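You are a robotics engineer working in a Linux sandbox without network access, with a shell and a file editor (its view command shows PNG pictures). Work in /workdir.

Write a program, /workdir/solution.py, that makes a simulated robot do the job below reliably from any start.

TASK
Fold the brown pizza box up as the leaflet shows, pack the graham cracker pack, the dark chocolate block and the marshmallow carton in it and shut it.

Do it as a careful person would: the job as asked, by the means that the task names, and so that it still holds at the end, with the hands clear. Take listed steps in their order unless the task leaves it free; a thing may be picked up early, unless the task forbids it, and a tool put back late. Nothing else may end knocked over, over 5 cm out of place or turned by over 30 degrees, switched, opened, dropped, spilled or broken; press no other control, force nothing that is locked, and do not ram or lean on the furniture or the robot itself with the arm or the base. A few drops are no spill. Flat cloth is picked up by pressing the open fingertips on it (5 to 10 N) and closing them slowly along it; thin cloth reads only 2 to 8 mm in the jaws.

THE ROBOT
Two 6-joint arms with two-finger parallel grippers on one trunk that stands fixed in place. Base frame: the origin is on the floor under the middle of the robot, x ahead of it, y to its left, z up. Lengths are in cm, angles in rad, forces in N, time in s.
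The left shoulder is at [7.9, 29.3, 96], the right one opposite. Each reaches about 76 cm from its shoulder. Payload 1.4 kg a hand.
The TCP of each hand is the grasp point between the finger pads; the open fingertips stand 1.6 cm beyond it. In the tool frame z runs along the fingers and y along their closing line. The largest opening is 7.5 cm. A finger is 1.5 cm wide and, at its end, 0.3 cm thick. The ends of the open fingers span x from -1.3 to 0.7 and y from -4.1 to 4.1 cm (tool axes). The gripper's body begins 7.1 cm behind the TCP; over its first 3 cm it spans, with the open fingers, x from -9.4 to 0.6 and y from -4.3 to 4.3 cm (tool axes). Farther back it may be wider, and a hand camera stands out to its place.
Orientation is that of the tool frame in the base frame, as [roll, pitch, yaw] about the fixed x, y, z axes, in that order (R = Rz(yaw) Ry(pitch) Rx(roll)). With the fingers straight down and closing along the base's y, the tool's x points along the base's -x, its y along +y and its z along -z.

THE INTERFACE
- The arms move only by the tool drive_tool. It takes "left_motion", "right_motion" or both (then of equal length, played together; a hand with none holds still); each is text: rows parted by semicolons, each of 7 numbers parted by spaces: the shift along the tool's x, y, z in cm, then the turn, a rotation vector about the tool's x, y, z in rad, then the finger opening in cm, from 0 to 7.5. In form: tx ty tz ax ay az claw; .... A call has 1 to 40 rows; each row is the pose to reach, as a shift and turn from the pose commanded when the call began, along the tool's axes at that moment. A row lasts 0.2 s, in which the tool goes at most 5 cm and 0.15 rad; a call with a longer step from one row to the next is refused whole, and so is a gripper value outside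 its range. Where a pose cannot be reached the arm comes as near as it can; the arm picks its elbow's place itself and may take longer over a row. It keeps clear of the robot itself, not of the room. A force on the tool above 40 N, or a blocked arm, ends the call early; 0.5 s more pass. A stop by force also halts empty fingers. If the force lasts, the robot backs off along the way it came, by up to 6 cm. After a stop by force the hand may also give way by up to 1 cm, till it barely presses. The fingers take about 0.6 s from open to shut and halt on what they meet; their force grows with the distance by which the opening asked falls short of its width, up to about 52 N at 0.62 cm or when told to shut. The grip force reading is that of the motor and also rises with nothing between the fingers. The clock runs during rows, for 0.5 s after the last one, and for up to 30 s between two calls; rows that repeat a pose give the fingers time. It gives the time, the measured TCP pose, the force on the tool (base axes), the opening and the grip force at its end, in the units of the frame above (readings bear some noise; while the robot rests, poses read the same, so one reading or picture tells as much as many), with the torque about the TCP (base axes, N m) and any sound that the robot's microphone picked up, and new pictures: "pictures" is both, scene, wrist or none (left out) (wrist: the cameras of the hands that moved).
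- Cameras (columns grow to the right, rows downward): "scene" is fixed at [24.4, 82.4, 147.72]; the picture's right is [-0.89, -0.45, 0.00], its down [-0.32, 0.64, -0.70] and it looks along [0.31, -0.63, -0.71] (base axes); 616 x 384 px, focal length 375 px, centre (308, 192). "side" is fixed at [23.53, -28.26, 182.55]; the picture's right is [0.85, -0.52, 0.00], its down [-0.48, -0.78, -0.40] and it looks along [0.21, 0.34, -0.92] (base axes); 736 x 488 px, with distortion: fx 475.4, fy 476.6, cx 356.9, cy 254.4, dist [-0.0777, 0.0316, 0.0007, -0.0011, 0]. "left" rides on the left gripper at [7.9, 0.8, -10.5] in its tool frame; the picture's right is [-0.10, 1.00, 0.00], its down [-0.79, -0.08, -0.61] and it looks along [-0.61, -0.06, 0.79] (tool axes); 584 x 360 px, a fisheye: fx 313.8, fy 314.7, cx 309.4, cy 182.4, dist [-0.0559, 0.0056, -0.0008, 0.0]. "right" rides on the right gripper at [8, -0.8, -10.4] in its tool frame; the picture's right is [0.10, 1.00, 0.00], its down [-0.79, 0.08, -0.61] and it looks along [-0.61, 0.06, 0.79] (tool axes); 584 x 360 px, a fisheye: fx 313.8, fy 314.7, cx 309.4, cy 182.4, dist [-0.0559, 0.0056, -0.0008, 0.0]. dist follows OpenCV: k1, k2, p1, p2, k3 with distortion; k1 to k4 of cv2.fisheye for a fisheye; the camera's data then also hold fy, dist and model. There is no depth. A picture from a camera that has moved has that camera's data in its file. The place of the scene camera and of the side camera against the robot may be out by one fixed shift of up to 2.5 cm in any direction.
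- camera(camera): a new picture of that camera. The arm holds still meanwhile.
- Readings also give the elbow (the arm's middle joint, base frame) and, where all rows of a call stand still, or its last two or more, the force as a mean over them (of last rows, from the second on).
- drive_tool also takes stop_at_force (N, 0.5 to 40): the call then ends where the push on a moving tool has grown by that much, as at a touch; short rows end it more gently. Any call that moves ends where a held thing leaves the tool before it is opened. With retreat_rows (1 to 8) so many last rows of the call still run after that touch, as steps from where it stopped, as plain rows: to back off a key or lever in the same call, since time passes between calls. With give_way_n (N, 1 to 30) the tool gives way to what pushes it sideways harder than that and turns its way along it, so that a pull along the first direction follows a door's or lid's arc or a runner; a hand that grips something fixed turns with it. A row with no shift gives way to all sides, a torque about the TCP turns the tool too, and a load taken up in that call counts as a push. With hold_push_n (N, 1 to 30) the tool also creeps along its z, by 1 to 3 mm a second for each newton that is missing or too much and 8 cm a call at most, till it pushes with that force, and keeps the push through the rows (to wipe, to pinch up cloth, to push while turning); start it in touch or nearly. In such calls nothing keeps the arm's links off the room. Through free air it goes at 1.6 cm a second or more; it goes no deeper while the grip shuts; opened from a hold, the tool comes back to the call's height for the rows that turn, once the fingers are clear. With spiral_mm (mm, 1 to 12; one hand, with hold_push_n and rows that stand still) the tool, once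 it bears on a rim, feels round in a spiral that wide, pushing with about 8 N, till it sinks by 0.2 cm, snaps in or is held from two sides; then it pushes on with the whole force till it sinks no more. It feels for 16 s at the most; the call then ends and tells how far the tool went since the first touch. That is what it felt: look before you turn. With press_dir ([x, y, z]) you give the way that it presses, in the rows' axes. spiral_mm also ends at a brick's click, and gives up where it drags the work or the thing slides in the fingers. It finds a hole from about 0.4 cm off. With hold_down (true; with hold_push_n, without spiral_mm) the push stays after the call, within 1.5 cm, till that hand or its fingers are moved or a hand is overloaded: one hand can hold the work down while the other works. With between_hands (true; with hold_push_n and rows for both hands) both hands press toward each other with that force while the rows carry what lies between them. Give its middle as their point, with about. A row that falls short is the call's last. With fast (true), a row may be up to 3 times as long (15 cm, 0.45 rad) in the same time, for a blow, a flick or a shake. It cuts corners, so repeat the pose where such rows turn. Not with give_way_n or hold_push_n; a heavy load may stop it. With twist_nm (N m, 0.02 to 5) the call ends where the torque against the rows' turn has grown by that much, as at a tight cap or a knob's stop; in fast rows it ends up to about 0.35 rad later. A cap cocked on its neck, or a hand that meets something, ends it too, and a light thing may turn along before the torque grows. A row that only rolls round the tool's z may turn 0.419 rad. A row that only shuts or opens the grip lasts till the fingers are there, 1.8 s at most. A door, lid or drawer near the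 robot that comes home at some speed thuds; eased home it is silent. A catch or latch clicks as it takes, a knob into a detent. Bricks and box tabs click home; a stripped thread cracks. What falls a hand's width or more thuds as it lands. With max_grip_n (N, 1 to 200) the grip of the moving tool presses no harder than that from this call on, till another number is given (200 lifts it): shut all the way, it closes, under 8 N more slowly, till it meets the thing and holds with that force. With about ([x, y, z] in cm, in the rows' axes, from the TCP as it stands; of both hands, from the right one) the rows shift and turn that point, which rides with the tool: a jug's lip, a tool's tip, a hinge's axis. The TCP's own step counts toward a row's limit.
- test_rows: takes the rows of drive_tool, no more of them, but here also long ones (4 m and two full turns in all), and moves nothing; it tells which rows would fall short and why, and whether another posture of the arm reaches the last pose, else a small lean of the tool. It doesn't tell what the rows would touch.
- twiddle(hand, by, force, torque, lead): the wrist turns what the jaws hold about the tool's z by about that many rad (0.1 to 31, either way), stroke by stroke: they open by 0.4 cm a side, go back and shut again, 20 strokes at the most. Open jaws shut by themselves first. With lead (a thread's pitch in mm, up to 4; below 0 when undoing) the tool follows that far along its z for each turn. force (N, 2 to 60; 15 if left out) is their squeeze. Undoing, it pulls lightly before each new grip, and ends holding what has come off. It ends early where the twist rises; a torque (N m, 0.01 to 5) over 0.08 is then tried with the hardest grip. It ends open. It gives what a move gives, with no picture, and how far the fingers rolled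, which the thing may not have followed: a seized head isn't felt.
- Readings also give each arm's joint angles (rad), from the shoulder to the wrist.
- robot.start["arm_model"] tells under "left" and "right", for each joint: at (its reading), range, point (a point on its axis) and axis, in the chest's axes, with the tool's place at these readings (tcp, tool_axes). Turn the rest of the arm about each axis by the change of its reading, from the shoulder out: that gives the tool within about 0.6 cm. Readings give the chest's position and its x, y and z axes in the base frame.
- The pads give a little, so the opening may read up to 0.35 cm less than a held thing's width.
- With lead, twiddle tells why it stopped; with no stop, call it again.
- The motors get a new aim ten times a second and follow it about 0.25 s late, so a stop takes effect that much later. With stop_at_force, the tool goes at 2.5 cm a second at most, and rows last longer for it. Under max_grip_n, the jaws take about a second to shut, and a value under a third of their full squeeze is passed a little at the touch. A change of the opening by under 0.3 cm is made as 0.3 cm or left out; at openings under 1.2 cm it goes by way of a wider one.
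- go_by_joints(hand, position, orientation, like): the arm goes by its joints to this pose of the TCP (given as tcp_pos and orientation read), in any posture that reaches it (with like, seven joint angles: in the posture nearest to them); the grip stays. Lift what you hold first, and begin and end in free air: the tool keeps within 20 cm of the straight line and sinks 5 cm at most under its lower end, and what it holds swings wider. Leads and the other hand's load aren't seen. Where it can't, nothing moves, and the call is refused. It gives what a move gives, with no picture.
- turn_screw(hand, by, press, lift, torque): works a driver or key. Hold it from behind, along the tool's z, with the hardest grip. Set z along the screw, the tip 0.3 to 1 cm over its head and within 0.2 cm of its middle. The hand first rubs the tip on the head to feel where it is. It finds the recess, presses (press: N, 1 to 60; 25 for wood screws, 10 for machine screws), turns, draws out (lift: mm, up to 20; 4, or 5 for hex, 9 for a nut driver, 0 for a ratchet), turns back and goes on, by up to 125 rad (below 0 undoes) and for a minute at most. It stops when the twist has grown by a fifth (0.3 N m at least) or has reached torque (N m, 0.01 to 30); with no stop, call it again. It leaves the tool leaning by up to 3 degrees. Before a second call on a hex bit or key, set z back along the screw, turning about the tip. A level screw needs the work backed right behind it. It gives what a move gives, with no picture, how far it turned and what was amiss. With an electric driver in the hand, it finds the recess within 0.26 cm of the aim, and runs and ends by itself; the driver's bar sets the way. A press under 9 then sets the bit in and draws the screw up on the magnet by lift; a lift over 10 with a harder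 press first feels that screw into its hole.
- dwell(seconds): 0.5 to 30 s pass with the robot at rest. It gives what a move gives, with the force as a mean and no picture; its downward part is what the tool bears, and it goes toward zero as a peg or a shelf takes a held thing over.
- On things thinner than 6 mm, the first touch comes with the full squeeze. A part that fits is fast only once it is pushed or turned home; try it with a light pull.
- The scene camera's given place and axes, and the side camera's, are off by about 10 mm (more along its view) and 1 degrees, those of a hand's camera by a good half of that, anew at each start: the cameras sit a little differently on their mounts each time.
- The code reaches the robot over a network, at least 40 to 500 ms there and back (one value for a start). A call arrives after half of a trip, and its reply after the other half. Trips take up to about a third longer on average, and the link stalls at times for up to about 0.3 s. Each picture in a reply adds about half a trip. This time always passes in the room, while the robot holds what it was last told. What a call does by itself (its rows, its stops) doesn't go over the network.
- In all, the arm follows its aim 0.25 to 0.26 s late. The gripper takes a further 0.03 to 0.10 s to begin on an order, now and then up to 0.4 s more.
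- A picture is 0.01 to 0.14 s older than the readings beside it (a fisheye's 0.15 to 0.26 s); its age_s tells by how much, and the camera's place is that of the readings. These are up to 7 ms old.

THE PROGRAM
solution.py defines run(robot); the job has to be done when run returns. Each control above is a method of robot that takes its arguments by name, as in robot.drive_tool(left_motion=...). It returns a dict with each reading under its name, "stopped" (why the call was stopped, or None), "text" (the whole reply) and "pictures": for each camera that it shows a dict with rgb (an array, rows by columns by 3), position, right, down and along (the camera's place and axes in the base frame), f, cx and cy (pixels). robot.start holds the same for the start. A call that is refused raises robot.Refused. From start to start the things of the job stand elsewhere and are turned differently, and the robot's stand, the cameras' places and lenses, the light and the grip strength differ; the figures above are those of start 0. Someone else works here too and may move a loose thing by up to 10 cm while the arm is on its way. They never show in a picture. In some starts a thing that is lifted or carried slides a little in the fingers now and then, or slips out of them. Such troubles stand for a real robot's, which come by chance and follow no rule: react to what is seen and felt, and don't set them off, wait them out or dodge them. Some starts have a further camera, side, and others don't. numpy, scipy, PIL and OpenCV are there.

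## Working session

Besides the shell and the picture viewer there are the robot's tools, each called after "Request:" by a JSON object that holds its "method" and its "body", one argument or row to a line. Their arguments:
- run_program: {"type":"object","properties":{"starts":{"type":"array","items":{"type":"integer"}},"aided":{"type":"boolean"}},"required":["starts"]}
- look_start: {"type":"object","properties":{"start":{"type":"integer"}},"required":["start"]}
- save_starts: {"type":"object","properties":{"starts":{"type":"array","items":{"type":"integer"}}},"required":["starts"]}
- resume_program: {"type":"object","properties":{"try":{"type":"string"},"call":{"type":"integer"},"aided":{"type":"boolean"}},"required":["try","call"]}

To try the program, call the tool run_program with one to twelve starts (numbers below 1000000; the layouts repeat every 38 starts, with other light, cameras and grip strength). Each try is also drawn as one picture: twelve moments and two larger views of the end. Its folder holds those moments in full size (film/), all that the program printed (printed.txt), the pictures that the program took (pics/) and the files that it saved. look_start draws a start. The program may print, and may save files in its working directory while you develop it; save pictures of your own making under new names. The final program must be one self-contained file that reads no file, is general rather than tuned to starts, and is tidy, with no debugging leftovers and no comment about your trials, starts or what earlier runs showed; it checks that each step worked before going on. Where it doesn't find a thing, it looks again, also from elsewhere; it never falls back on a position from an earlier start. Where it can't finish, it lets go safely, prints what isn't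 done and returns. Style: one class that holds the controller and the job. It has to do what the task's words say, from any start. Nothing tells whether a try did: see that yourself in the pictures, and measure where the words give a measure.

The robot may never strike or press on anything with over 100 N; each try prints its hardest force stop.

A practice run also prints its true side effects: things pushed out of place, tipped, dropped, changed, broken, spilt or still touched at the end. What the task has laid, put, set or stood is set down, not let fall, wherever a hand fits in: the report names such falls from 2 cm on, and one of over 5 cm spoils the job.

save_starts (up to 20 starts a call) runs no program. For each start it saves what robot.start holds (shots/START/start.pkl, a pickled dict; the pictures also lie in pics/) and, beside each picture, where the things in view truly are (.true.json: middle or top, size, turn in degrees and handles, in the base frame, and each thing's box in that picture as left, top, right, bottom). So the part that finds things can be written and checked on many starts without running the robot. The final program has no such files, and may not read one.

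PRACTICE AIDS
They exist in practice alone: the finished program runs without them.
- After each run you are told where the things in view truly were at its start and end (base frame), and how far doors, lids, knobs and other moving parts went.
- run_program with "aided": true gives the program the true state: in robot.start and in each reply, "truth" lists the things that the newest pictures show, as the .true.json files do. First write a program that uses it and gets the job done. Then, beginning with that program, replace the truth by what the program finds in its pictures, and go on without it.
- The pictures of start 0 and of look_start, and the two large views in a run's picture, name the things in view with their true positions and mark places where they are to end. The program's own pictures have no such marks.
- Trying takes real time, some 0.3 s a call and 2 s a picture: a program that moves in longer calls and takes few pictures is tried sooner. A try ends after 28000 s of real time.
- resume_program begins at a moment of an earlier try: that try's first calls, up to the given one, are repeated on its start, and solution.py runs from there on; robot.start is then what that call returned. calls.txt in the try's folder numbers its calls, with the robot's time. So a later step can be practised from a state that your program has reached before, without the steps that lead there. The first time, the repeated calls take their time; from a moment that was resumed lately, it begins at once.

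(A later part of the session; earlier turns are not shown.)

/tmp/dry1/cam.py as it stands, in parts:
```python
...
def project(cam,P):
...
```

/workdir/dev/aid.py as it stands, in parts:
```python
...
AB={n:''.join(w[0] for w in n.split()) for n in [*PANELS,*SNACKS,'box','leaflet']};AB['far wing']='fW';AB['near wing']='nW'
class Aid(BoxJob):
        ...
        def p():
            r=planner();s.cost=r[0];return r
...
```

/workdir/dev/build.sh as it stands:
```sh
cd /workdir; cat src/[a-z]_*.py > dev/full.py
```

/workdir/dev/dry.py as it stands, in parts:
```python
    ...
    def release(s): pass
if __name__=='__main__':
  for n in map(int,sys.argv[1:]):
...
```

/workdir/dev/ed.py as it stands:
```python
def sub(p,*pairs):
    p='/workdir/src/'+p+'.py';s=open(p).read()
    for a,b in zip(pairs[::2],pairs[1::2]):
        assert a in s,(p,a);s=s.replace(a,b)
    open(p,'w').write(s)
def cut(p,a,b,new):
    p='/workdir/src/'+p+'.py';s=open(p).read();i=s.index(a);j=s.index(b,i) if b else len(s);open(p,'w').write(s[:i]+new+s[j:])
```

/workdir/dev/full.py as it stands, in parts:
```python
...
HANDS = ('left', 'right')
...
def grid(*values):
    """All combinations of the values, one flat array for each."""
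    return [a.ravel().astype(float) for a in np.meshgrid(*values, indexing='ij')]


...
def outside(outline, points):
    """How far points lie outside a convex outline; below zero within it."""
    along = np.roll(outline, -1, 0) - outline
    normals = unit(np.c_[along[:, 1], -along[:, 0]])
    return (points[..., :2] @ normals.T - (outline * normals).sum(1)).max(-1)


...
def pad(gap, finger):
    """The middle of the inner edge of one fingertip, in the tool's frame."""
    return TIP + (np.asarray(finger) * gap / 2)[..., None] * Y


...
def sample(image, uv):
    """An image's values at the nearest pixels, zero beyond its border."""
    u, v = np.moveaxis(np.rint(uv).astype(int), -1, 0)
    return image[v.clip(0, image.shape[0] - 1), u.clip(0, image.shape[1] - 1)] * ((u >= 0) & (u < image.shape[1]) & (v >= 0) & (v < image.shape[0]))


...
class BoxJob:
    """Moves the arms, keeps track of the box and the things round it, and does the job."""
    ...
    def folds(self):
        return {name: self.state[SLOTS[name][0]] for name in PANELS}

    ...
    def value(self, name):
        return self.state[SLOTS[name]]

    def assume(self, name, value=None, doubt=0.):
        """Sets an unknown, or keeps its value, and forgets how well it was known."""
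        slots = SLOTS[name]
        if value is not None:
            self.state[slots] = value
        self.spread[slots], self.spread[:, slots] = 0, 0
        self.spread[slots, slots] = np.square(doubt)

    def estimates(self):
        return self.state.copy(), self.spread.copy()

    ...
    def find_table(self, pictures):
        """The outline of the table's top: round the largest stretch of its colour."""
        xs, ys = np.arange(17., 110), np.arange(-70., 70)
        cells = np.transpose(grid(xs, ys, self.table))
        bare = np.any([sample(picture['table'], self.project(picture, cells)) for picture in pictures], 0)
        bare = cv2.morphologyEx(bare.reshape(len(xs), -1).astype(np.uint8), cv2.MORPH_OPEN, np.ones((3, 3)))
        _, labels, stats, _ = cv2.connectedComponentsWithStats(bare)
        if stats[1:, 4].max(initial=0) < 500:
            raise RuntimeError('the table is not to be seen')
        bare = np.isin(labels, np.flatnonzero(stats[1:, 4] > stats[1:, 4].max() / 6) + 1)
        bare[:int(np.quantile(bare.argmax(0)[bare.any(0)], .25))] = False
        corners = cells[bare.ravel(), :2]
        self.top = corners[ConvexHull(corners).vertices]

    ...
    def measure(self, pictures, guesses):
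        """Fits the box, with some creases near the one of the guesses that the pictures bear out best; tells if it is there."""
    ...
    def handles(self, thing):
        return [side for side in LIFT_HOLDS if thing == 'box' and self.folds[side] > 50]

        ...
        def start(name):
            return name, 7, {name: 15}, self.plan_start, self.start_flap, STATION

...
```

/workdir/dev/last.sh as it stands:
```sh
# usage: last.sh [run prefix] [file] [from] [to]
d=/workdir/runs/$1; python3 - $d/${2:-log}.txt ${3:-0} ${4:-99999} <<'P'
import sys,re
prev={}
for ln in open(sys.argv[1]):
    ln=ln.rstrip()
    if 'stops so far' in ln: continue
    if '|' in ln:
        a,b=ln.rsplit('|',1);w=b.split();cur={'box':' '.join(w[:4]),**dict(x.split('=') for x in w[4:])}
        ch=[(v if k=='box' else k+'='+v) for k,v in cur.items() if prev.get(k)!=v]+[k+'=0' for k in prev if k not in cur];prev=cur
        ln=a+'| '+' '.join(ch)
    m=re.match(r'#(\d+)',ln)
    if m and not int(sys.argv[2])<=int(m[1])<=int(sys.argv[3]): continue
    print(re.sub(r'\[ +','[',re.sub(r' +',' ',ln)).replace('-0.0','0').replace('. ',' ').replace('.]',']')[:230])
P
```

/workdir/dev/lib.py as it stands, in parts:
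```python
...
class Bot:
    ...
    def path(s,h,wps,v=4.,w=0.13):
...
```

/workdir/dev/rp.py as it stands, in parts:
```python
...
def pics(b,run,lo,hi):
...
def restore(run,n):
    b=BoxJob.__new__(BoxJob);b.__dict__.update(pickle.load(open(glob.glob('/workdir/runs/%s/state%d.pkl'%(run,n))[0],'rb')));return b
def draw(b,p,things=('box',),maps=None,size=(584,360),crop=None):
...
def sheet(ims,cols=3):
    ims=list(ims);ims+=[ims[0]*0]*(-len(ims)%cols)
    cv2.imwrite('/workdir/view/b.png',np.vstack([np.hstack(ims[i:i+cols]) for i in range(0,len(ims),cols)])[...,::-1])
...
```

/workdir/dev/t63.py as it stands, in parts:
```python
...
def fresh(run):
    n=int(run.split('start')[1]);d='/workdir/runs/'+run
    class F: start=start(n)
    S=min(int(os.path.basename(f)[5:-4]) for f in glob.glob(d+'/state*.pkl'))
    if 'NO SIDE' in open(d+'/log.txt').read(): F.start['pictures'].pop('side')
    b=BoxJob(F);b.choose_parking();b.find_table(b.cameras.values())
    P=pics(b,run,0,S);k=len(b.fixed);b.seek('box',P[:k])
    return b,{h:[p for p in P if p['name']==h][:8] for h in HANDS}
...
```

View /workdir/view/b.png

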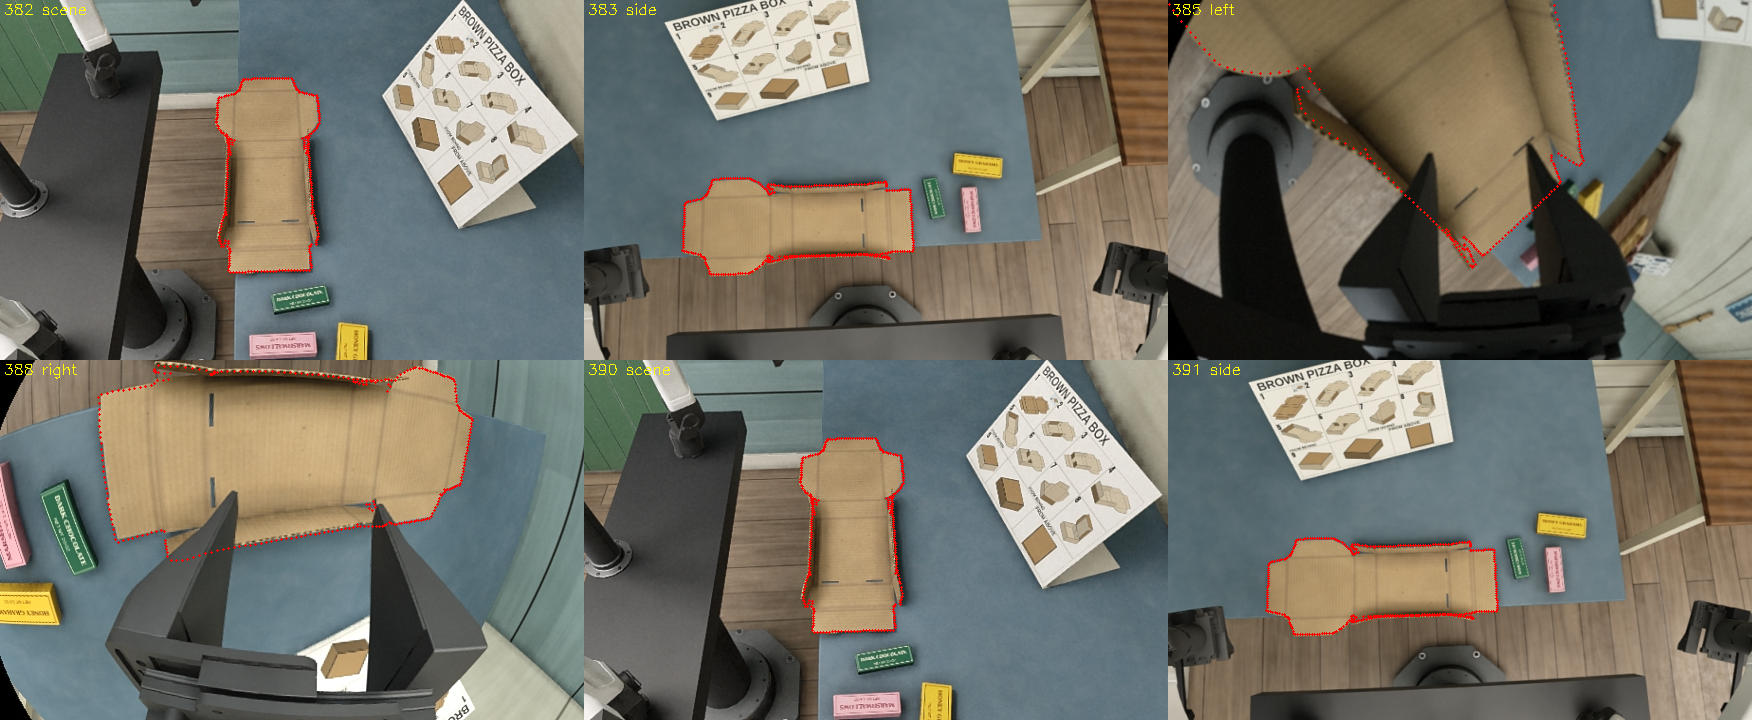

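```bash
cd /workdir/dev; cat > t72.py <<'E'
from rp import *
run='083_start81';b=restore(run,370);P=pics(b,run,371,414)
print({AB[n]:round(a) for n,a in b.folds.items() if a})
b.assume('box',[42.,8,0.],(1,1,.05));b.assume('near side',87,3)
G=[{s:b.folds[s] for s in b.handles('box')}]
b.__class__=Aid;b.fits=[]
e=b.estimates()
for Q in (P[1:3],P[1:5]):
    b.state,b.spread=e[0].copy(),e[1].copy()
    print(b.measure(Q,G),b.fits,b.box*[1,1,57],{AB[n]:round(a) for n,a in b.folds.items() if a});b.fits=[]
sheet([draw(b,p,maps='box',crop=110 if p['name'] not in HANDS else None) for p in P[1:5]],2)
c=restore(run,413);print({AB[n]:round(a) for n,a in c.folds.items() if a},c.box,c.top.round())
print(b.value('scene')*[1,1,1,57,57,57],c.value('scene')*[1,1,1,57,57,57],b.table,c.table)
E
python t72.py; bash last.sh 083_start81 log 0 352
```

```text
{'ns': 88, 'fs': 87, 'nfe': -11, 'ffe': -8, 'nbe': -11, 'fbe': -9, 'iw': 12}
False [-59, -100] [42.   7.6  0. ] {'ns': 84, 'fs': 87, 'nfe': -11, 'ffe': -8, 'nbe': -11, 'fbe': -9, 'iw': 12}
False [-70, -136, 68, -71] [42.1  7.8 -0.5] {'ns': 87, 'fs': 87, 'nfe': -11, 'ffe': -9, 'nbe': -11, 'fbe': -9, 'iw': 12}
{'ns': 84, 'fs': 89, 'nfe': -12, 'ffe': -8, 'nbe': -11, 'fbe': -10, 'iw': 9} [42.2  7.6 -0. ] [[ 27.  41.]
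 [ 36. -45.]
 [108. -45.]
 [109. -24.]
 [109.  69.]
 [ 27.  69.]]
[-0.7  0.1 -1.1  0.7  0.5 -0.3] [-0.7  0.1 -1.   0.7  0.6 -0.3] 74.82496065876434 74.85232606188288
#41 survey e[-0.2 0.1 0.2] z74.83 [183, 116, 94, 91, 140, 133, 110, 80] [104, 115, 140, 134, 129, 189, 197, 135, 160, 35, 47, 52, 51, 46, 41] | 47.6 19.4 y-14 t0
#41 carry mc c0 r t=89/130
#54 sought mc [44.1 -27.7 3.1] [44.0, -27.8, 75.3] 180.0 0
#54 carry dcb c0 r t=118/176
#67 sought dcb [47.8 -18.9 0.1] [47.8, -18.9, 74.8] 8.0 0
#67 carry gcp c0 r t=144/220
#80 sought gcp [56 -30.9 1.4] [56.1, -30.8, 75.1] -100.0 0
#80 start_flap ns c1 l t=174/269
#98 seen e[-0.1 0.1 0.3] | 47.5 19.5 y-14 t0 ns=14
#98 slide b [40 11 -0.2] left t=219/356
#114 seen e[-0.2 0 0.6] | 40.8 12.0 y-17 t0
#114 raise_flap ns c5 r t=260/425
#146 seen e[-0.2 0.0 0.3] | 40.9 12.0 y-17 t0 ns=82 fs=1 nfe=-1 nbe=-1
#146 slide b [38 11 -0.1] left t=360/640
#164 seen e[-0.3 0.1 -0.1] [156, 150, 155, 150, -53, 134, 29, 48, 32, 43, 23, 37] | 38.9 10.7 y-9 t0
#164 start_flap fs c6 l t=403/713
#167 TROUBLE the box is not where it was ['start_flap:1208', 'hover:2136', 'hover:761'] | 
#178 seen e[-0.2 0.1 -0.1] | 
#178 start_flap fs c6 l t=436/760
#197 seen e[-0.2 0 0.1] | 38.2 10.7 y-10 t0 fs=6
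#197 start_flap fs c7 l t=488/846
#216 seen e[-0.3 -0.1 0.4] | 37.5 10.7 y-11 t0 fs=8
#216 slide b [38 11 0] left t=544/970
#234 seen e[-0.3 0.0 -0.1] | 38.6 10.9 y-1 t0
#234 raise_flap fs c7 r t=602/1049
#267 seen e[-0.3 0.1 0.6] | 39.0 10.9 y-2 t0 fs=82 ffe=-1 fbe=-1 fw=1
#267 crease ns c0 l t=699/1238
#295 seen e[-0.2 0.1 0.3] [131, 129, 131, -61, 64, 105, 29, 48, 32, 43, 22, 37] | 39.5 10.8 y-3 t0 ns=88 nfe=-13 nbe=-14 fw=0
#295 crease fs c2 r t=778/1381
#324 seen e[-0.2 0.1 -0.2] [123, -63, 128, -62, 37, 131, 34, 48, 32, 42, 24, 38] | 39.3 10.8 y-3 t0 fs=86 ffe=-5 fbe=-5
#324 crease fs c3 l t=861/1529
#352 seen e[-0.3 0 -0.1] [125, 139, 129, 141, -18, 149, 26, 48, 32, 44, 23, 39] | 38.8 10.8 y-2 t0 fs=87 ffe=-10 fbe=-10
#352 start_flap iw c1 r t=944/1682
```

View /workdir/view/b.png

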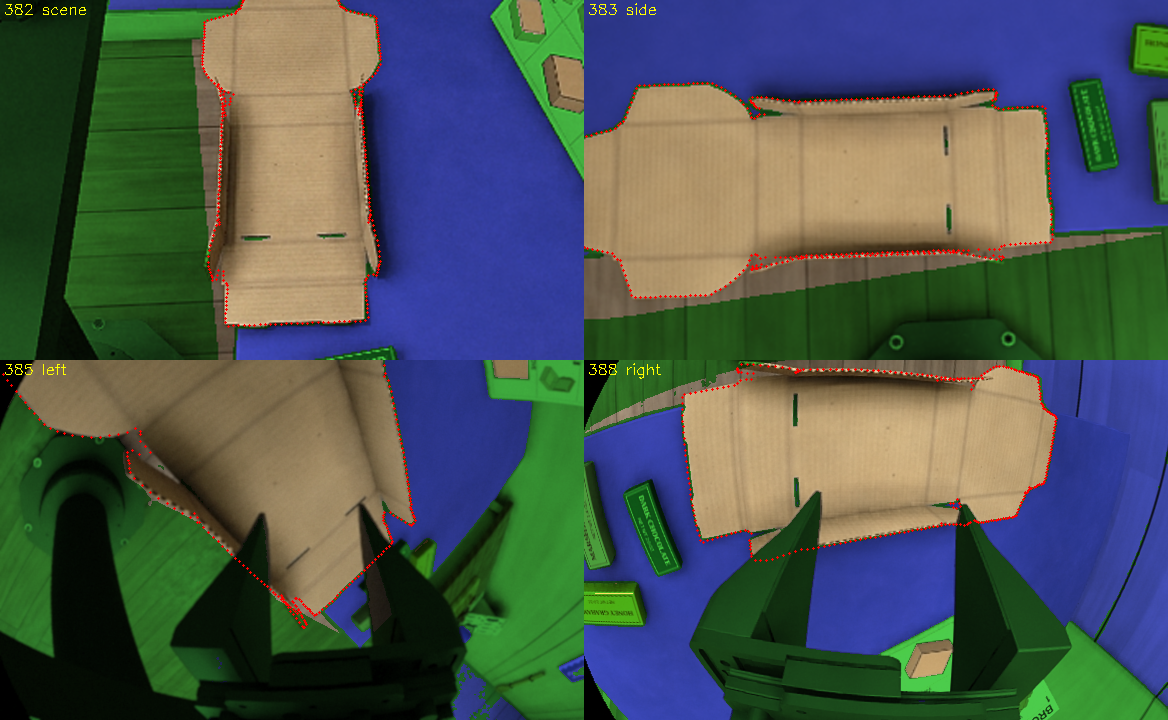

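```bash
cd /workdir/dev; ls ../shots | wc -l; cat cam.py | head -20; cat > t73.py <<'E'
from rp import *
def front(top,y):
    xs=np.arange(10,60,.25);i=outside(top,np.c_[xs,np.full(len(xs),y)])<0
    return xs[i.argmax()] if i.any() else np.nan
def bare_of(b,pictures):
    xs, ys = np.arange(17., 110), np.arange(-70., 70)
    cells = np.transpose(grid(xs, ys, b.table))
    return np.any([sample(p['table'], b.project(p, cells)) for p in pictures], 0).reshape(len(xs),-1)
if __name__=='__main__':
  ims=[];D=[]
  for d in sorted(glob.glob('/workdir/runs/08[1-3]_*')):
    run=os.path.basename(d);n=min(int(os.path.basename(f)[5:-4]) for f in glob.glob(d+'/state*.pkl'))
    b=restore(run,n);P=[p for p in pics(b,run,n-3,n) if p['name'] not in HANDS];top=b.top
    P=[{k:v for k,v in p.items() if k=='table' or not(isinstance(v,np.ndarray) and v.size>100)} for p in P];D.append((run,b.state,P))
    im=np.repeat(np.uint8(bare_of(b,P))[...,None]*120,3,2);im=cv2.resize(im,None,fx=2,fy=2,interpolation=0)
    cv2.polylines(im,[np.int32((top[:,::-1]-[-70,17])*2)],1,(255,0,0));cv2.putText(im,run[2:]+' %d'%len(P),(3,180),0,.5,(255,255,0),1);ims.append(np.pad(im,((3,3),(3,3),(0,0)),constant_values=255))
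  sheet(ims,6);pickle.dump(D,open('/tmp/tables.pkl','wb'))
E
python t73.py
```

```text
98
import json,pickle,glob,numpy as np,cv2
def project(cam,P):
    P=np.asarray(P,float)-np.asarray(cam['position'])
    x=P@np.asarray(cam['right']);y=P@np.asarray(cam['down']);z=P@np.asarray(cam['along'])
    f=cam['f'];fy=cam.get('fy',f);m=cam.get('model')
    if m=='fisheye':
        r=np.hypot(x,y)+1e-12;t=np.arctan2(r,z);k=cam['dist']
        td=t*(1+k[0]*t**2+k[1]*t**4+k[2]*t**6+k[3]*t**8)
        u=x/r*td;v=y/r*td
    else:
        u=x/z;v=y/z
        if m is not None:
            k1,k2,p1,p2,k3=cam['dist'];r2=u*u+v*v;g=1+k1*r2+k2*r2**2+k3*r2**3
            u,v=u*g+2*p1*u*v+p2*(r2+2*u*u),v*g+p1*(r2+2*v*v)+2*p2*u*v
    return np.stack([cam['cx']+f*u,cam['cy']+fy*v],-1)
def truth(s):
    T={}
    for f in glob.glob(f'/workdir/shots/{s}/pics/*.true.json'):
        for t in json.load(open(f))['things']: T[t['name']]=t
    return T
```

View /workdir/view/b.png

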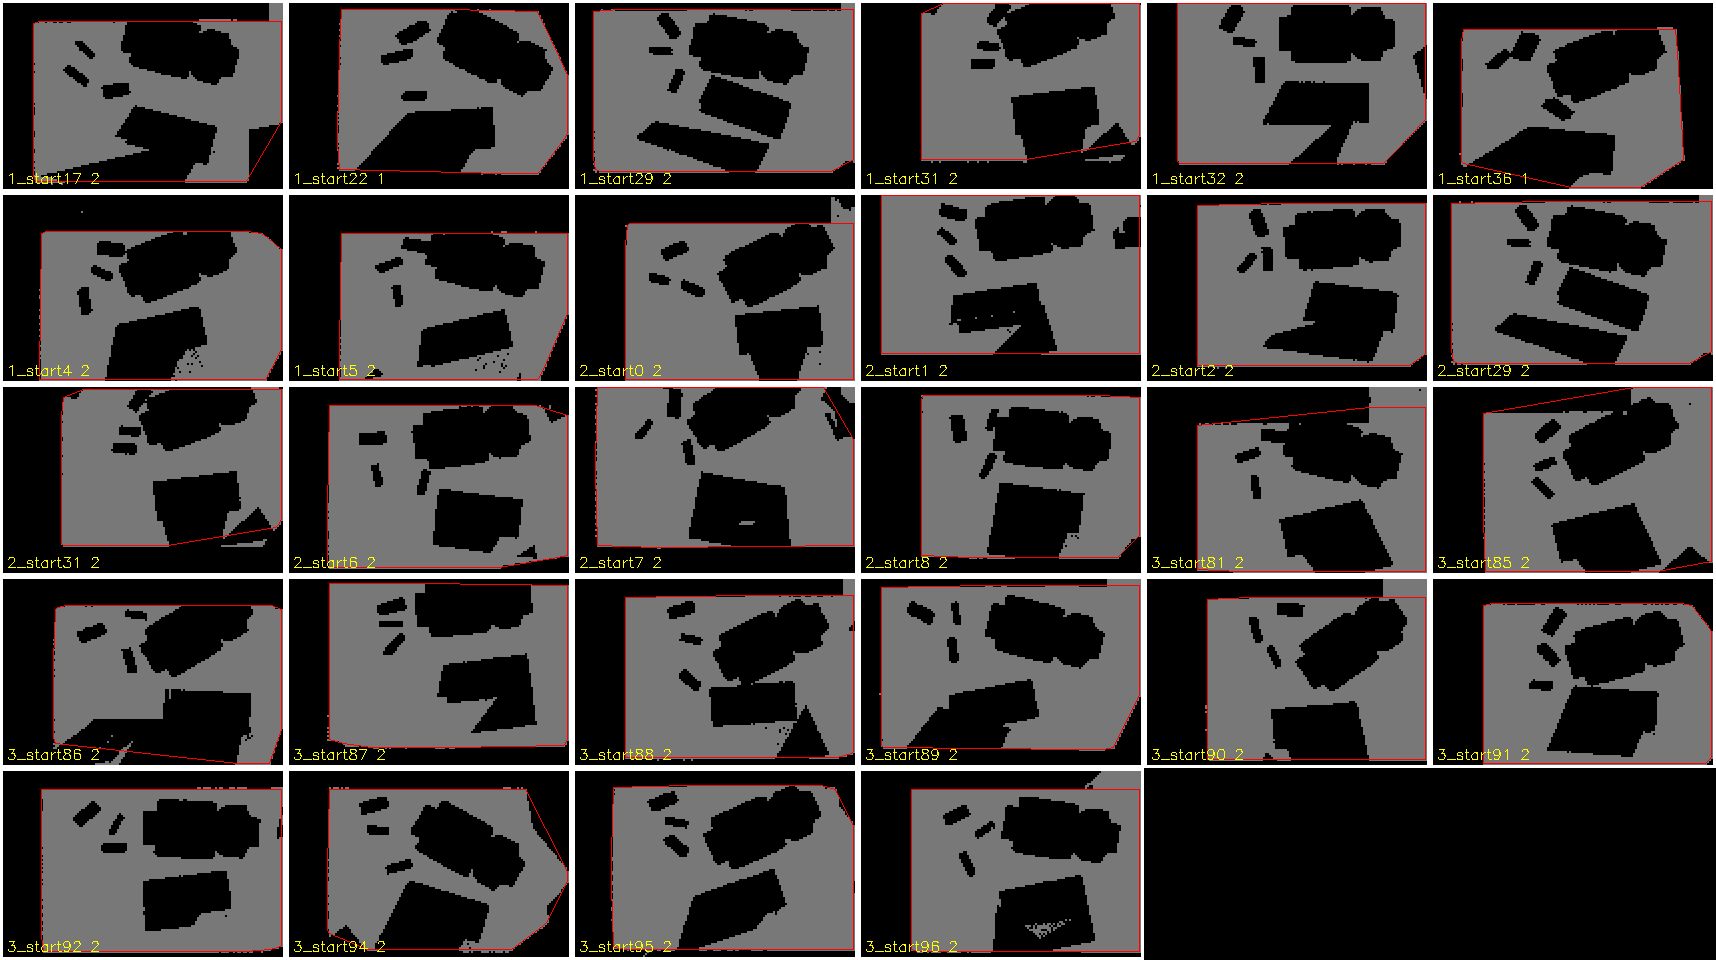

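```bash
cd /workdir/dev; cp -r ../src ../src_083; cp full.py /tmp/full_083.py; cat > e34.py <<'E'
from ed import *
sub('d_see',"""        \"\"\"The outline of the table's top: round the largest stretch of its colour.\"\"\"""","""        \"\"\"The outline of the table's top: round the largest stretch of its colour, behind the edge that faces the robot.\"\"\"""",
"""        bare[:int(np.quantile(bare.argmax(0)[bare.any(0)], .25))] = False
""","""        bare[:int(np.quantile(bare.argmax(0)[bare.any(0) & (ys < ys[bare.any(0)][0] + 70)], .3))] = False
""")
E
python e34.py; bash build.sh; cat > t74.py <<'E'
from t73 import *
sys.path.insert(0,'/tmp');import full_083 as O
out=[]
for run,st,P in pickle.load(open('/tmp/tables.pkl','rb')):
    b=BoxJob.__new__(BoxJob);b.state=st;O.BoxJob.find_table(b,P);a=[front(b.top,y) for y in(-20,10,40)];b.find_table(P);c=[front(b.top,y) for y in(-20,10,40)]
    if np.abs(np.subtract(a,c)).max()>.6: print(run,a,c)
L={}
for d in sorted(int(x) for x in os.listdir('/workdir/shots')):
    class F: start=start(d)
    b=BoxJob(F);P=list(b.cameras.values());O.BoxJob.find_table(b,P);a=[front(b.top,y) for y in(-20,10,40)];b.find_table(P);c=[front(b.top,y) for y in(-20,10,40)]
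    L.setdefault(d%38,[]).append('%d:%.0f/%.0f%s'%(d,c[0],c[2],'(was %.0f/%.0f)'%(a[0],a[2]) if np.abs(np.subtract(a,c)).max()>1.1 else ''))
for k in L: print(*L[k],end=' | ')
E
python t74.py; cd ..; bash dev/last.sh 083_start89 log 300 1100 | cut -c1-200
```

```text
083_start81 [np.float64(33.5), np.float64(30.25), np.float64(27.25)] [np.float64(36.25), np.float64(36.25), np.float64(36.25)]
083_start85 [np.float64(25.75), np.float64(20.5), np.float64(17.25)] [np.float64(30.25), np.float64(30.25), np.float64(30.25)]
083_start88 [np.float64(25.75), np.float64(25.25), np.float64(25.25)] [np.float64(26.25), np.float64(26.25), np.float64(26.25)]
083_start89 [np.float64(20.25), np.float64(20.25), np.float64(20.25)] [np.float64(21.25), np.float64(21.25), np.float64(21.25)]
0:30/30 532:28/28 | 1:17/17 533:17/17 | 2:21/21 534:22/22 | 3:24/24 535:24/24 | 4:35/35 536:36/36 | 5:37/37 537:34/35 | 6:26/26 500:25/25 538:25/25 | 7:17/17 501:17/17 539:17/17 | 8:21/21 502:19/19 540:20/20 | 9:31/31 503:30/30 541:31/31 | 10:31/31 504:30/30 542:30/30 | 11:20/21 505:20/20 543:19/19 | 12:24/24 506:25/25 544:27/27 | 13:18/18 507:22/22 545:20/20(was 18/17) | 14:25/25 508:25/25 546:22/22 | 15:30/30 509:31/31 547:30/30 | 16:26/26 510:26/26 548:24/24 | 17:25/25 511:25/25 549:25/25 | 18:26/26 512:25/25 550:26/27 | 19:25/25 513:24/24 551:25/25(was 20/17) | 20:25/26 514:23/23 552:26/26 | 21:17/18 515:20/20 553:22/22 | 22:19/20 516:20/20 554:21/21(was 20/19) | 23:21/21 517:20/20 555:20/20 | 24:29/30 518:32/31 556:30/30 | 25:20/19 519:20/20 557:19/19 | 26:20/20 520:19/19 558:20/21 | 27:30/30 521:31/31(was 30/22) 559:29/29 | 28:19/19 522:19/20 | 29:20/20 523:20/20 | 30:25/25 524:23/24 | 31:26/26 525:17/17 | 32:18/18 526:17/17 | 33:25/25 527:26/26 | 34:20/20 528:21/21 | 35:28/28 529:28/30 | 36:30/30 530:31/31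 | 37:22/22(was 17/17) 531:17/17 | #303 seen e[0.2 -0.2 -0.3] | 39.7 10.6 y0 t0 nfe=87 nbe=-10
#303 fold_ear ffe c2 r t=833/1532
#327 seen e[0.4 -0.3 -0.1] | ffe=88 fbe=-5
#327 roll_front fw c1 r t=893/1646
#357 seen e[0.2 -0.3 0.0] wt+5 iw-3 | 39.7 10.7 y0 t0 ns=87 fw=43 wt=1 iw=11
#357 lock_front iw c1 r t=956/1756
#375 >> stopped in row 2 (left hand): the force on the tool passed its limit at 40 N (the readings are from after the stop); the commanded pose is now the measured one
#375 TROUBLE the right arm stopped: stopped in row 2 (left hand): the force on the tool passed its limit at 40 N (the readings are from after the stop); the commanded pose is now the measured one ['lo
#391 seen e[0.3 -0.3 -0.2] wt-10 iw+11 | 39.7 10.6 y0 t0 ns=88 fs=86 nfe=87 ffe=88 fw=51 wt=54 iw=60 bw=0
#391 lock_front iw c2 r t=1023/1884
#430 seen e[0.1 -0.3 0.5] wt+6 iw+42 | 39.9 11.2 y1 t0 nfe=90 ffe=92 wt=31 iw=62
#430 seat_tabs wt c0 l t=1117/2116
#447 seen e[0.2 -0.3 0.5] nfe-11 ffe-9 wt-5 iw+4 | 39.8 11.1 y1 t0 nfe=98 ffe=99 fw=47 wt=41
#447 lock_front iw c1 r t=1158/2192
#486 seen e[0.2 -0.2 0.4] nfe-6 ffe-4 | 40.2 11.6 y3 t0 nfe=94 ffe=95 fw=51 wt=32
#486 lock_front iw c3 r t=1254/2466
#514 >> stopped in row 12 (right hand): the held thing left the tool; the commanded pose is now the measured one
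#514 TROUBLE the right arm stopped: stopped in row 12 (right hand): the held thing left the tool; the commanded pose is now the measured one ['lock_front:1501', 'move:694', 'drive:2123'] | 40.2 11.7 y
#531 seen e[0.2 -0.2 0.6] nfe-9 ffe-8 | fw=51 wt=36 iw=62
#531 lock_front iw c5 r t=1351/2708
#570 seen e[0.2 -0.3 0.3] nfe-5 ffe-3 | 40.4 12.2 y5 t0 nfe=93 ffe=94 wt=31
#570 slide b [42 8 0.2] left t=1449/2980
#590 seen e[0.3 -0.2 0] nfe-5 ffe-3 gcp[0 -0.8]0 | 41.6 8.5 y8 t0
#590 lock_front iw c2 r t=1523/3077
#629 seen e[0.3 -0.3 0.4] nfe-7 ffe-7 | 41.9 9.1 y9 t0 nfe=94 ffe=99 wt=30
#629 lock_front iw c4 r t=1620/3287
#668 seen e[0.2 -0.3 -0.2] nfe-10 wt-9 iw+10 gcp[0 -0.8]-0 | 41.9 9.2 y10 t0 fs=85 nfe=98 ffe=94 wt=40
#668 seat_tabs wt c0 l t=1721/3477
#685 seen e[0.2 -0.4 -0.2] nfe-11 ffe-7 wt-8 iw+9 | 42.0 9.2 y10 t0 fs=86 ffe=99 wt=41
#685 lock_front iw c3 r t=1764/3531
#724 seen e[0.2 -0.3 0.5] nfe-5 ffe-7 wt+3 gcp[0.1 -0.8]0 | 42.2 9.7 y11 t0 nfe=92 wt=30
#724 lock_front iw c4 r t=1860/3723
#763 seen e[0.2 -0.4 -0.5] nfe-7 ffe-6 wt-5 iw+7 | 42.2 9.8 y12 t0 nfe=94 ffe=98 wt=37
#763 slide b [42 8 0] left t=1961/3923
#781 seen e[0.2 -0.3 0.7] nfe-7 ffe-6 wt-5 iw+6 | 41.6 8.5 y-1 t0
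#781 lock_front iw c2 r t=2010/3977
#820 seen e[0.3 -0.4 0.4] nfe-11 ffe-7 | 41.9 9.0 y1 t0 ns=86 nfe=98 ffe=99 wt=30
#820 lock_front iw c3 r t=2103/4125
#845 >> stopped in row 15 (right hand): the held thing left the tool; the commanded pose is now the measured one
#845 TROUBLE the right arm stopped: stopped in row 15 (right hand): the held thing left the tool; the commanded pose is now the measured one ['lock_front:1501', 'move:694', 'drive:2123'] | 42.0 9.5 y2
#862 seen e[0.2 -0.3 0.5] nfe-11 ffe+6 wt-6 iw+5 gcp[0.1 -0.8]0 | 42.1 9.8 y1 t0 ffe=86 fw=47 wt=38 iw=60
#862 lock_front iw c4 r t=2192/4272
#901 seen e[0.2 -0.3 0.0] nfe-9 ffe-5 wt-8 iw+8 gcp[0.1 -0.8]0 | 42.0 9.9 y2 t0 nfe=96 ffe=98 fw=51 wt=41 iw=62
#901 seat_tabs wt c0 l t=2295/4466
#918 seen e[0.2 -0.4 -0.1] nfe-11 ffe-7 wt-10 iw+10 gcp[0.1 -0.8]-0 | nfe=98 ffe=99
#918 lock_front iw c2 r t=2339/4524
#957 seen e[0.3 -0.4 0.5] nfe-11 ffe-7 | 42.3 10.4 y3 t0 ffe=100 wt=30
#957 lock_front iw c4 r t=2435/4713
#996 seen e[0.2 -0.4 -0.3] nfe-11 ffe-6 wt-7 iw+8 | 42.3 10.5 y4 t0 ffe=99 wt=36
#996 lock_front iw c5 r t=2535/4905
#1035 seen e[0.2 -0.4 0.0] nfe-4 iw+3 gcp[0.1 -0.8]0 | 42.4 11.0 y5 t0 nfe=91 ffe=93 wt=31
#1035 slide b [42 11 -0.1] left t=2634/5104
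#1053 seen e[0.2 -0.3 0.3] nfe-4 iw+3 gcp[0.1 -0.9]0 | 41.6 11.5 y-9 t0
#1053 lock_front iw c1 r t=2706/5197
#1092 seen e[0.2 -0.3 -0.1] nfe-8 iw+3 gcp[0.1 -0.8]0 | 41.8 11.8 y-7 t0 nfe=96 ffe=96
#1092 lock_front iw c3 r t=2803/5378
```

```bash
cd /workdir; bash dev/last.sh 083_start95 log | cut -c1-210 | grep -v "^#[0-9]* *sought"
```

```text
#43 survey e[-0.6 -0.8 -0.3] z74.37 [205, 194, 182, 104, 124, 153, 87, 86] [190, 90, 106, 111, 129, 113, 173, 144, 200, 216, 25, 121, 43, 45, 30, 49, 51, 17] | 47.8 17.1 y24 t0
#43 carry dcb c0 r t=102/145
#47 TROUBLE the dark chocolate block is not in the fingers as it should be ['carry:1673', 'check_grip:1693'] | 
#53 carry dcb c0 r t=125/174
#66 carry mc c0 r t=154/220
#79 start_flap ns c0 l t=183/265
#97 seen e[-0.6 -0.8 -0.4] | 47.7 17.1 y24 t0 ns=13
#97 slide b [42 5 0.4] left t=231/366
#113 seen e[-0.7 -0.8 -0.5] | 42.6 6.8 y18 t0
#113 raise_flap ns c6 r t=281/447
#145 seen e[-0.7 -0.9 -0.6] | 44.3 7.6 y20 t0 ns=66
#145 slide b [40 11 0.2] left t=379/676
#163 seen e[-0.8 -0.7 -0.4] | 42.0 11.7 y9 t0 fbe=1
#163 start_flap fs c4 l t=418/747
#182 seen e[-0.7 -0.7 0] | 42.2 11.6 y9 t0 ns=65 fs=10
#182 slide b [40 11 0] left t=471/857
#200 seen e[-0.8 -0.7 -0.5] | 42.1 12.0 y2 t0 ns=66
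#200 slide b [42 11 -0.1] left t=532/981
#218 seen e[-0.8 -0.6 0] | 43.9 11.6 y-7 t0
#218 raise_flap fs c10 r t=593/1059
#234 TROUBLE the right fingers have missed the card ['raise_flap:1286', 'pinch:701'] | 43.9 11.7 y-7 t0 fs=7
#248 seen e[-0.9 -0.8 0.0] | 
#248 slide b [40 8 -0.1] left t=664/1191
#266 seen e[-1.0 -0.7 -0.8] | 42.6 9.0 y-6 t0 fs=8
#266 raise_flap fs c7 r t=719/1277
#283 TROUBLE the right fingers have missed the card ['raise_flap:1286', 'pinch:701'] | fs=11
#297 seen e[-0.9 -0.8 -0.8] | 
#297 slide b [42 8 -0.1] left t=792/1421
#315 seen e[-0.9 -0.8 -0.1] | 44.1 8.8 y-7 t0
#315 slide b [42 11 -0.1] left t=849/1527
#333 seen e[-1.1 -0.6 -0.5] | 44.1 11.5 y-8 t0 fbe=0
#333 raise_flap fs c8 r t=909/1616
#343 >> stopped in row 3 (right hand): the force on the tool passed its limit at 40 N (the readings are from after the stop); the commanded pose is now the measured one
#343 TROUBLE the right arm stopped: stopped in row 3 (right hand): the force on the tool passed its limit at 40 N (the readings are from after the stop); the commanded pose is now the measured one ['raise_flap:
#359 seen e[-1.0 -0.6 -0.4] | ns=65
#359 slide b [42 11 -0.1] left t=968/1729
#377 seen e[-1.0 -0.7 -0.2] | 44.3 11.4 y-8 t0 ns=66
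#377 raise_flap fs c35 r t=1030/1840
#386 >> stopped in row 3 (right hand): the force on the tool passed its limit at 93 N (the readings are from after the stop); the commanded pose is now the measured one
#386 TROUBLE the right arm stopped: stopped in row 3 (right hand): the force on the tool passed its limit at 93 N (the readings are from after the stop); the commanded pose is now the measured one ['raise_flap:
#402 seen e[-1.1 -0.6 -0.5] | 
#402 slide b [40 11 -0.1] left t=1108/1969
#420 seen e[-1.1 -0.7 -0.1] | 42.8 11.6 y-8 t0 ns=66
#420 raise_flap fs c7 r t=1166/2059
#437 TROUBLE the right fingers have missed the card ['raise_flap:1286', 'pinch:701'] | 42.7 11.6 y-8 t0 fs=10
#451 seen e[-0.9 -0.7 0] | 
#451 raise_flap fs c9 r t=1236/2217
#483 seen e[-0.8 -0.6 0] | 43.0 12.2 y-8 t0 ns=65 fs=83 ffe=-1 fbe=-1 wt=1
#483 crease ns c0 l t=1356/2492
#511 seen e[-1.2 -0.7 -0.3] | 44.2 11.8 y-11 t0 ns=88 nfe=-12 nbe=-13 wt=0
#511 crease fs c3 r t=1430/2661
#525 >> stopped in row 6 (right hand): the arm was blocked (hand on something outside); the commanded pose is now the measured one
#525 TROUBLE the right arm stopped: stopped in row 6 (right hand): the arm was blocked (hand on something outside); the commanded pose is now the measured one ['crease:1336', 'shove:709', 'move:694'] | 43.3 12.
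#541 seen e[-0.9 -0.8 -0.8] | 42.2 12.5 y-13 t0 fs=83
#541 crease fs c3 r t=1496/2810
#570 seen e[-1.1 -0.7 0] | 41.8 12.5 y-15 t0 fs=85 ffe=-1 fbe=-1
#570 start_flap iw c3 r t=1575/2975
#577 >> stopped in row 29 (right hand): the force on the tool passed its limit at 45 N (the readings are from after the stop); the commanded pose is now the measured one
#577 TROUBLE the right arm stopped: stopped in row 29 (right hand): the force on the tool passed its limit at 45 N (the readings are from after the stop); the commanded pose is now the measured one ['start_flap
#590 seen e[-1.0 -0.7 -0.1] | 42.0 13.7 y-13 t0 wt=-2
#590 start_flap iw c3 l t=1625/3066
#609 seen e[-0.9 -0.7 -0.2] | 41.9 13.5 y-13 t0 iw=4 wt=0
#609 start_flap iw c4 l t=1679/3146
#628 seen e[-1.1 -0.7 -0.2] | iw=10
#628 fold_ear nfe c2 r t=1734/3212
#652 seen e[-1.0 -0.6 -0.2] | 42.0 13.5 y-13 t0 nfe=87 nbe=-9
#652 fold_ear ffe c2 r t=1799/3312
#676 seen e[-0.9 -0.6 -0.6] | 41.7 13.5 y-12 t0 ffe=89
#676 roll_front fw c0 r t=1862/3413
#706 seen e[-1.1 -0.7 -0.5] wt+7 iw-4 | 41.7 13.6 y-12 t0 fw=44 wt=1 iw=12
#706 lock_front iw c1 r t=1928/3512
#731 >> heard: click, click
#742 seen e[-1.1 -0.7 -0.2] | 41.7 13.8 y-12 t0 ns=90 fs=90 nfe=90 ffe=90 fw=90 wt=81 iw=98
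#742 fold_ear nbe c4 l t=2021/3680
#765 seen e[-1.2 -0.6 -0.7] | 41.5 13.7 y-11 t0 ns=89 nbe=83
#765 fold_ear fbe c3 l t=2081/3776
#788 seen e[-1.1 -0.6 -0.1] nbe+3 | 41.9 13.4 y-11 t0 fs=89 fbe=88
#788 start_flap lf c0 l t=2143/3875
#807 seen e[-1.0 -0.6 -0.1] nbe+3 | 41.9 13.6 y-11 t0 lf=2
#807 start_flap lf c0 l t=2192/3938
#826 seen e[-1.1 -0.6 -0.1] nbe+3 | 41.9 13.8 y-11 t0 lf=16
#826 raise_lid bw c5 l t=2242/4001
#859 seen e[-1.0 -0.6 -0.2] lf+4 | 42.3 13.7 y-11 t0 nbe=85 bw=38 l=10 lf=2
#859 slide b [42 8 0] left t=2334/4174
#877 seen e[-1.0 -0.8 -0.5] | 42.9 8.7 y1 t0
#877 twist nW c6 l t=2384/4231
#903 seen e[-1.1 -0.7 -0.1] | 42.8 8.6 y1 t0 nbe=83 bw=30 l=6 nW=86 lf=-9
#903 slide b [44 8 0.5] left t=2469/4420
#921 seen e[-1.1 -0.9 -0.3] | 44.9 8.4 y26 t0 l=7
#921 twist fW c4 l t=2514/4473
#947 seen e[-1.0 -0.7 -0.9] | 44.8 8.2 y28 t0 nbe=84 bw=33 l=8 fW=90 lf=-10
#947 twist lf c3 l t=2600/4661
#973 seen e[-1.1 -0.7 -0.1] | 44.7 7.9 y28 t0 nbe=83 bw=18 l=9 lf=67
#973 carry dcb c0 r t=2668/4800
#985 located dcb[-0.5 -3.8 1.1] t0 e[-0.8 -0.7 -0.1] [104, 43]
#985 carry mc c0 r t=2702/4840
#997 located mc[-0.1 0.3 1.6] t0 dcb[-0.5 -4.5 1.1] t0 e[-1.1 -0.7 -0.8] [163, 36, 32]
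#997 carry gcp c0 r t=2736/4878
#1010 located gcp[-0.3 5.7 1.4] t0 mc[-0.1 -0.2 1.6] t0 dcb[-0.5 -4.4 1.1] t0 e[-0.9 -0.7 -0.9] [130, 32, 25, 19]
#1010 shut_lid l c4 l t=2776/4934
#1047 seen e[-1.2 -0.8 -0.4] nbe-5 l-4 nW-4 lf-9 | 45.1 7.4 y28 t0 ns=90 fs=90 nbe=90 fbe=90 bw=90 l=92 nW=88 lf=88
#1048 END t=2904/5158 22 | 
```

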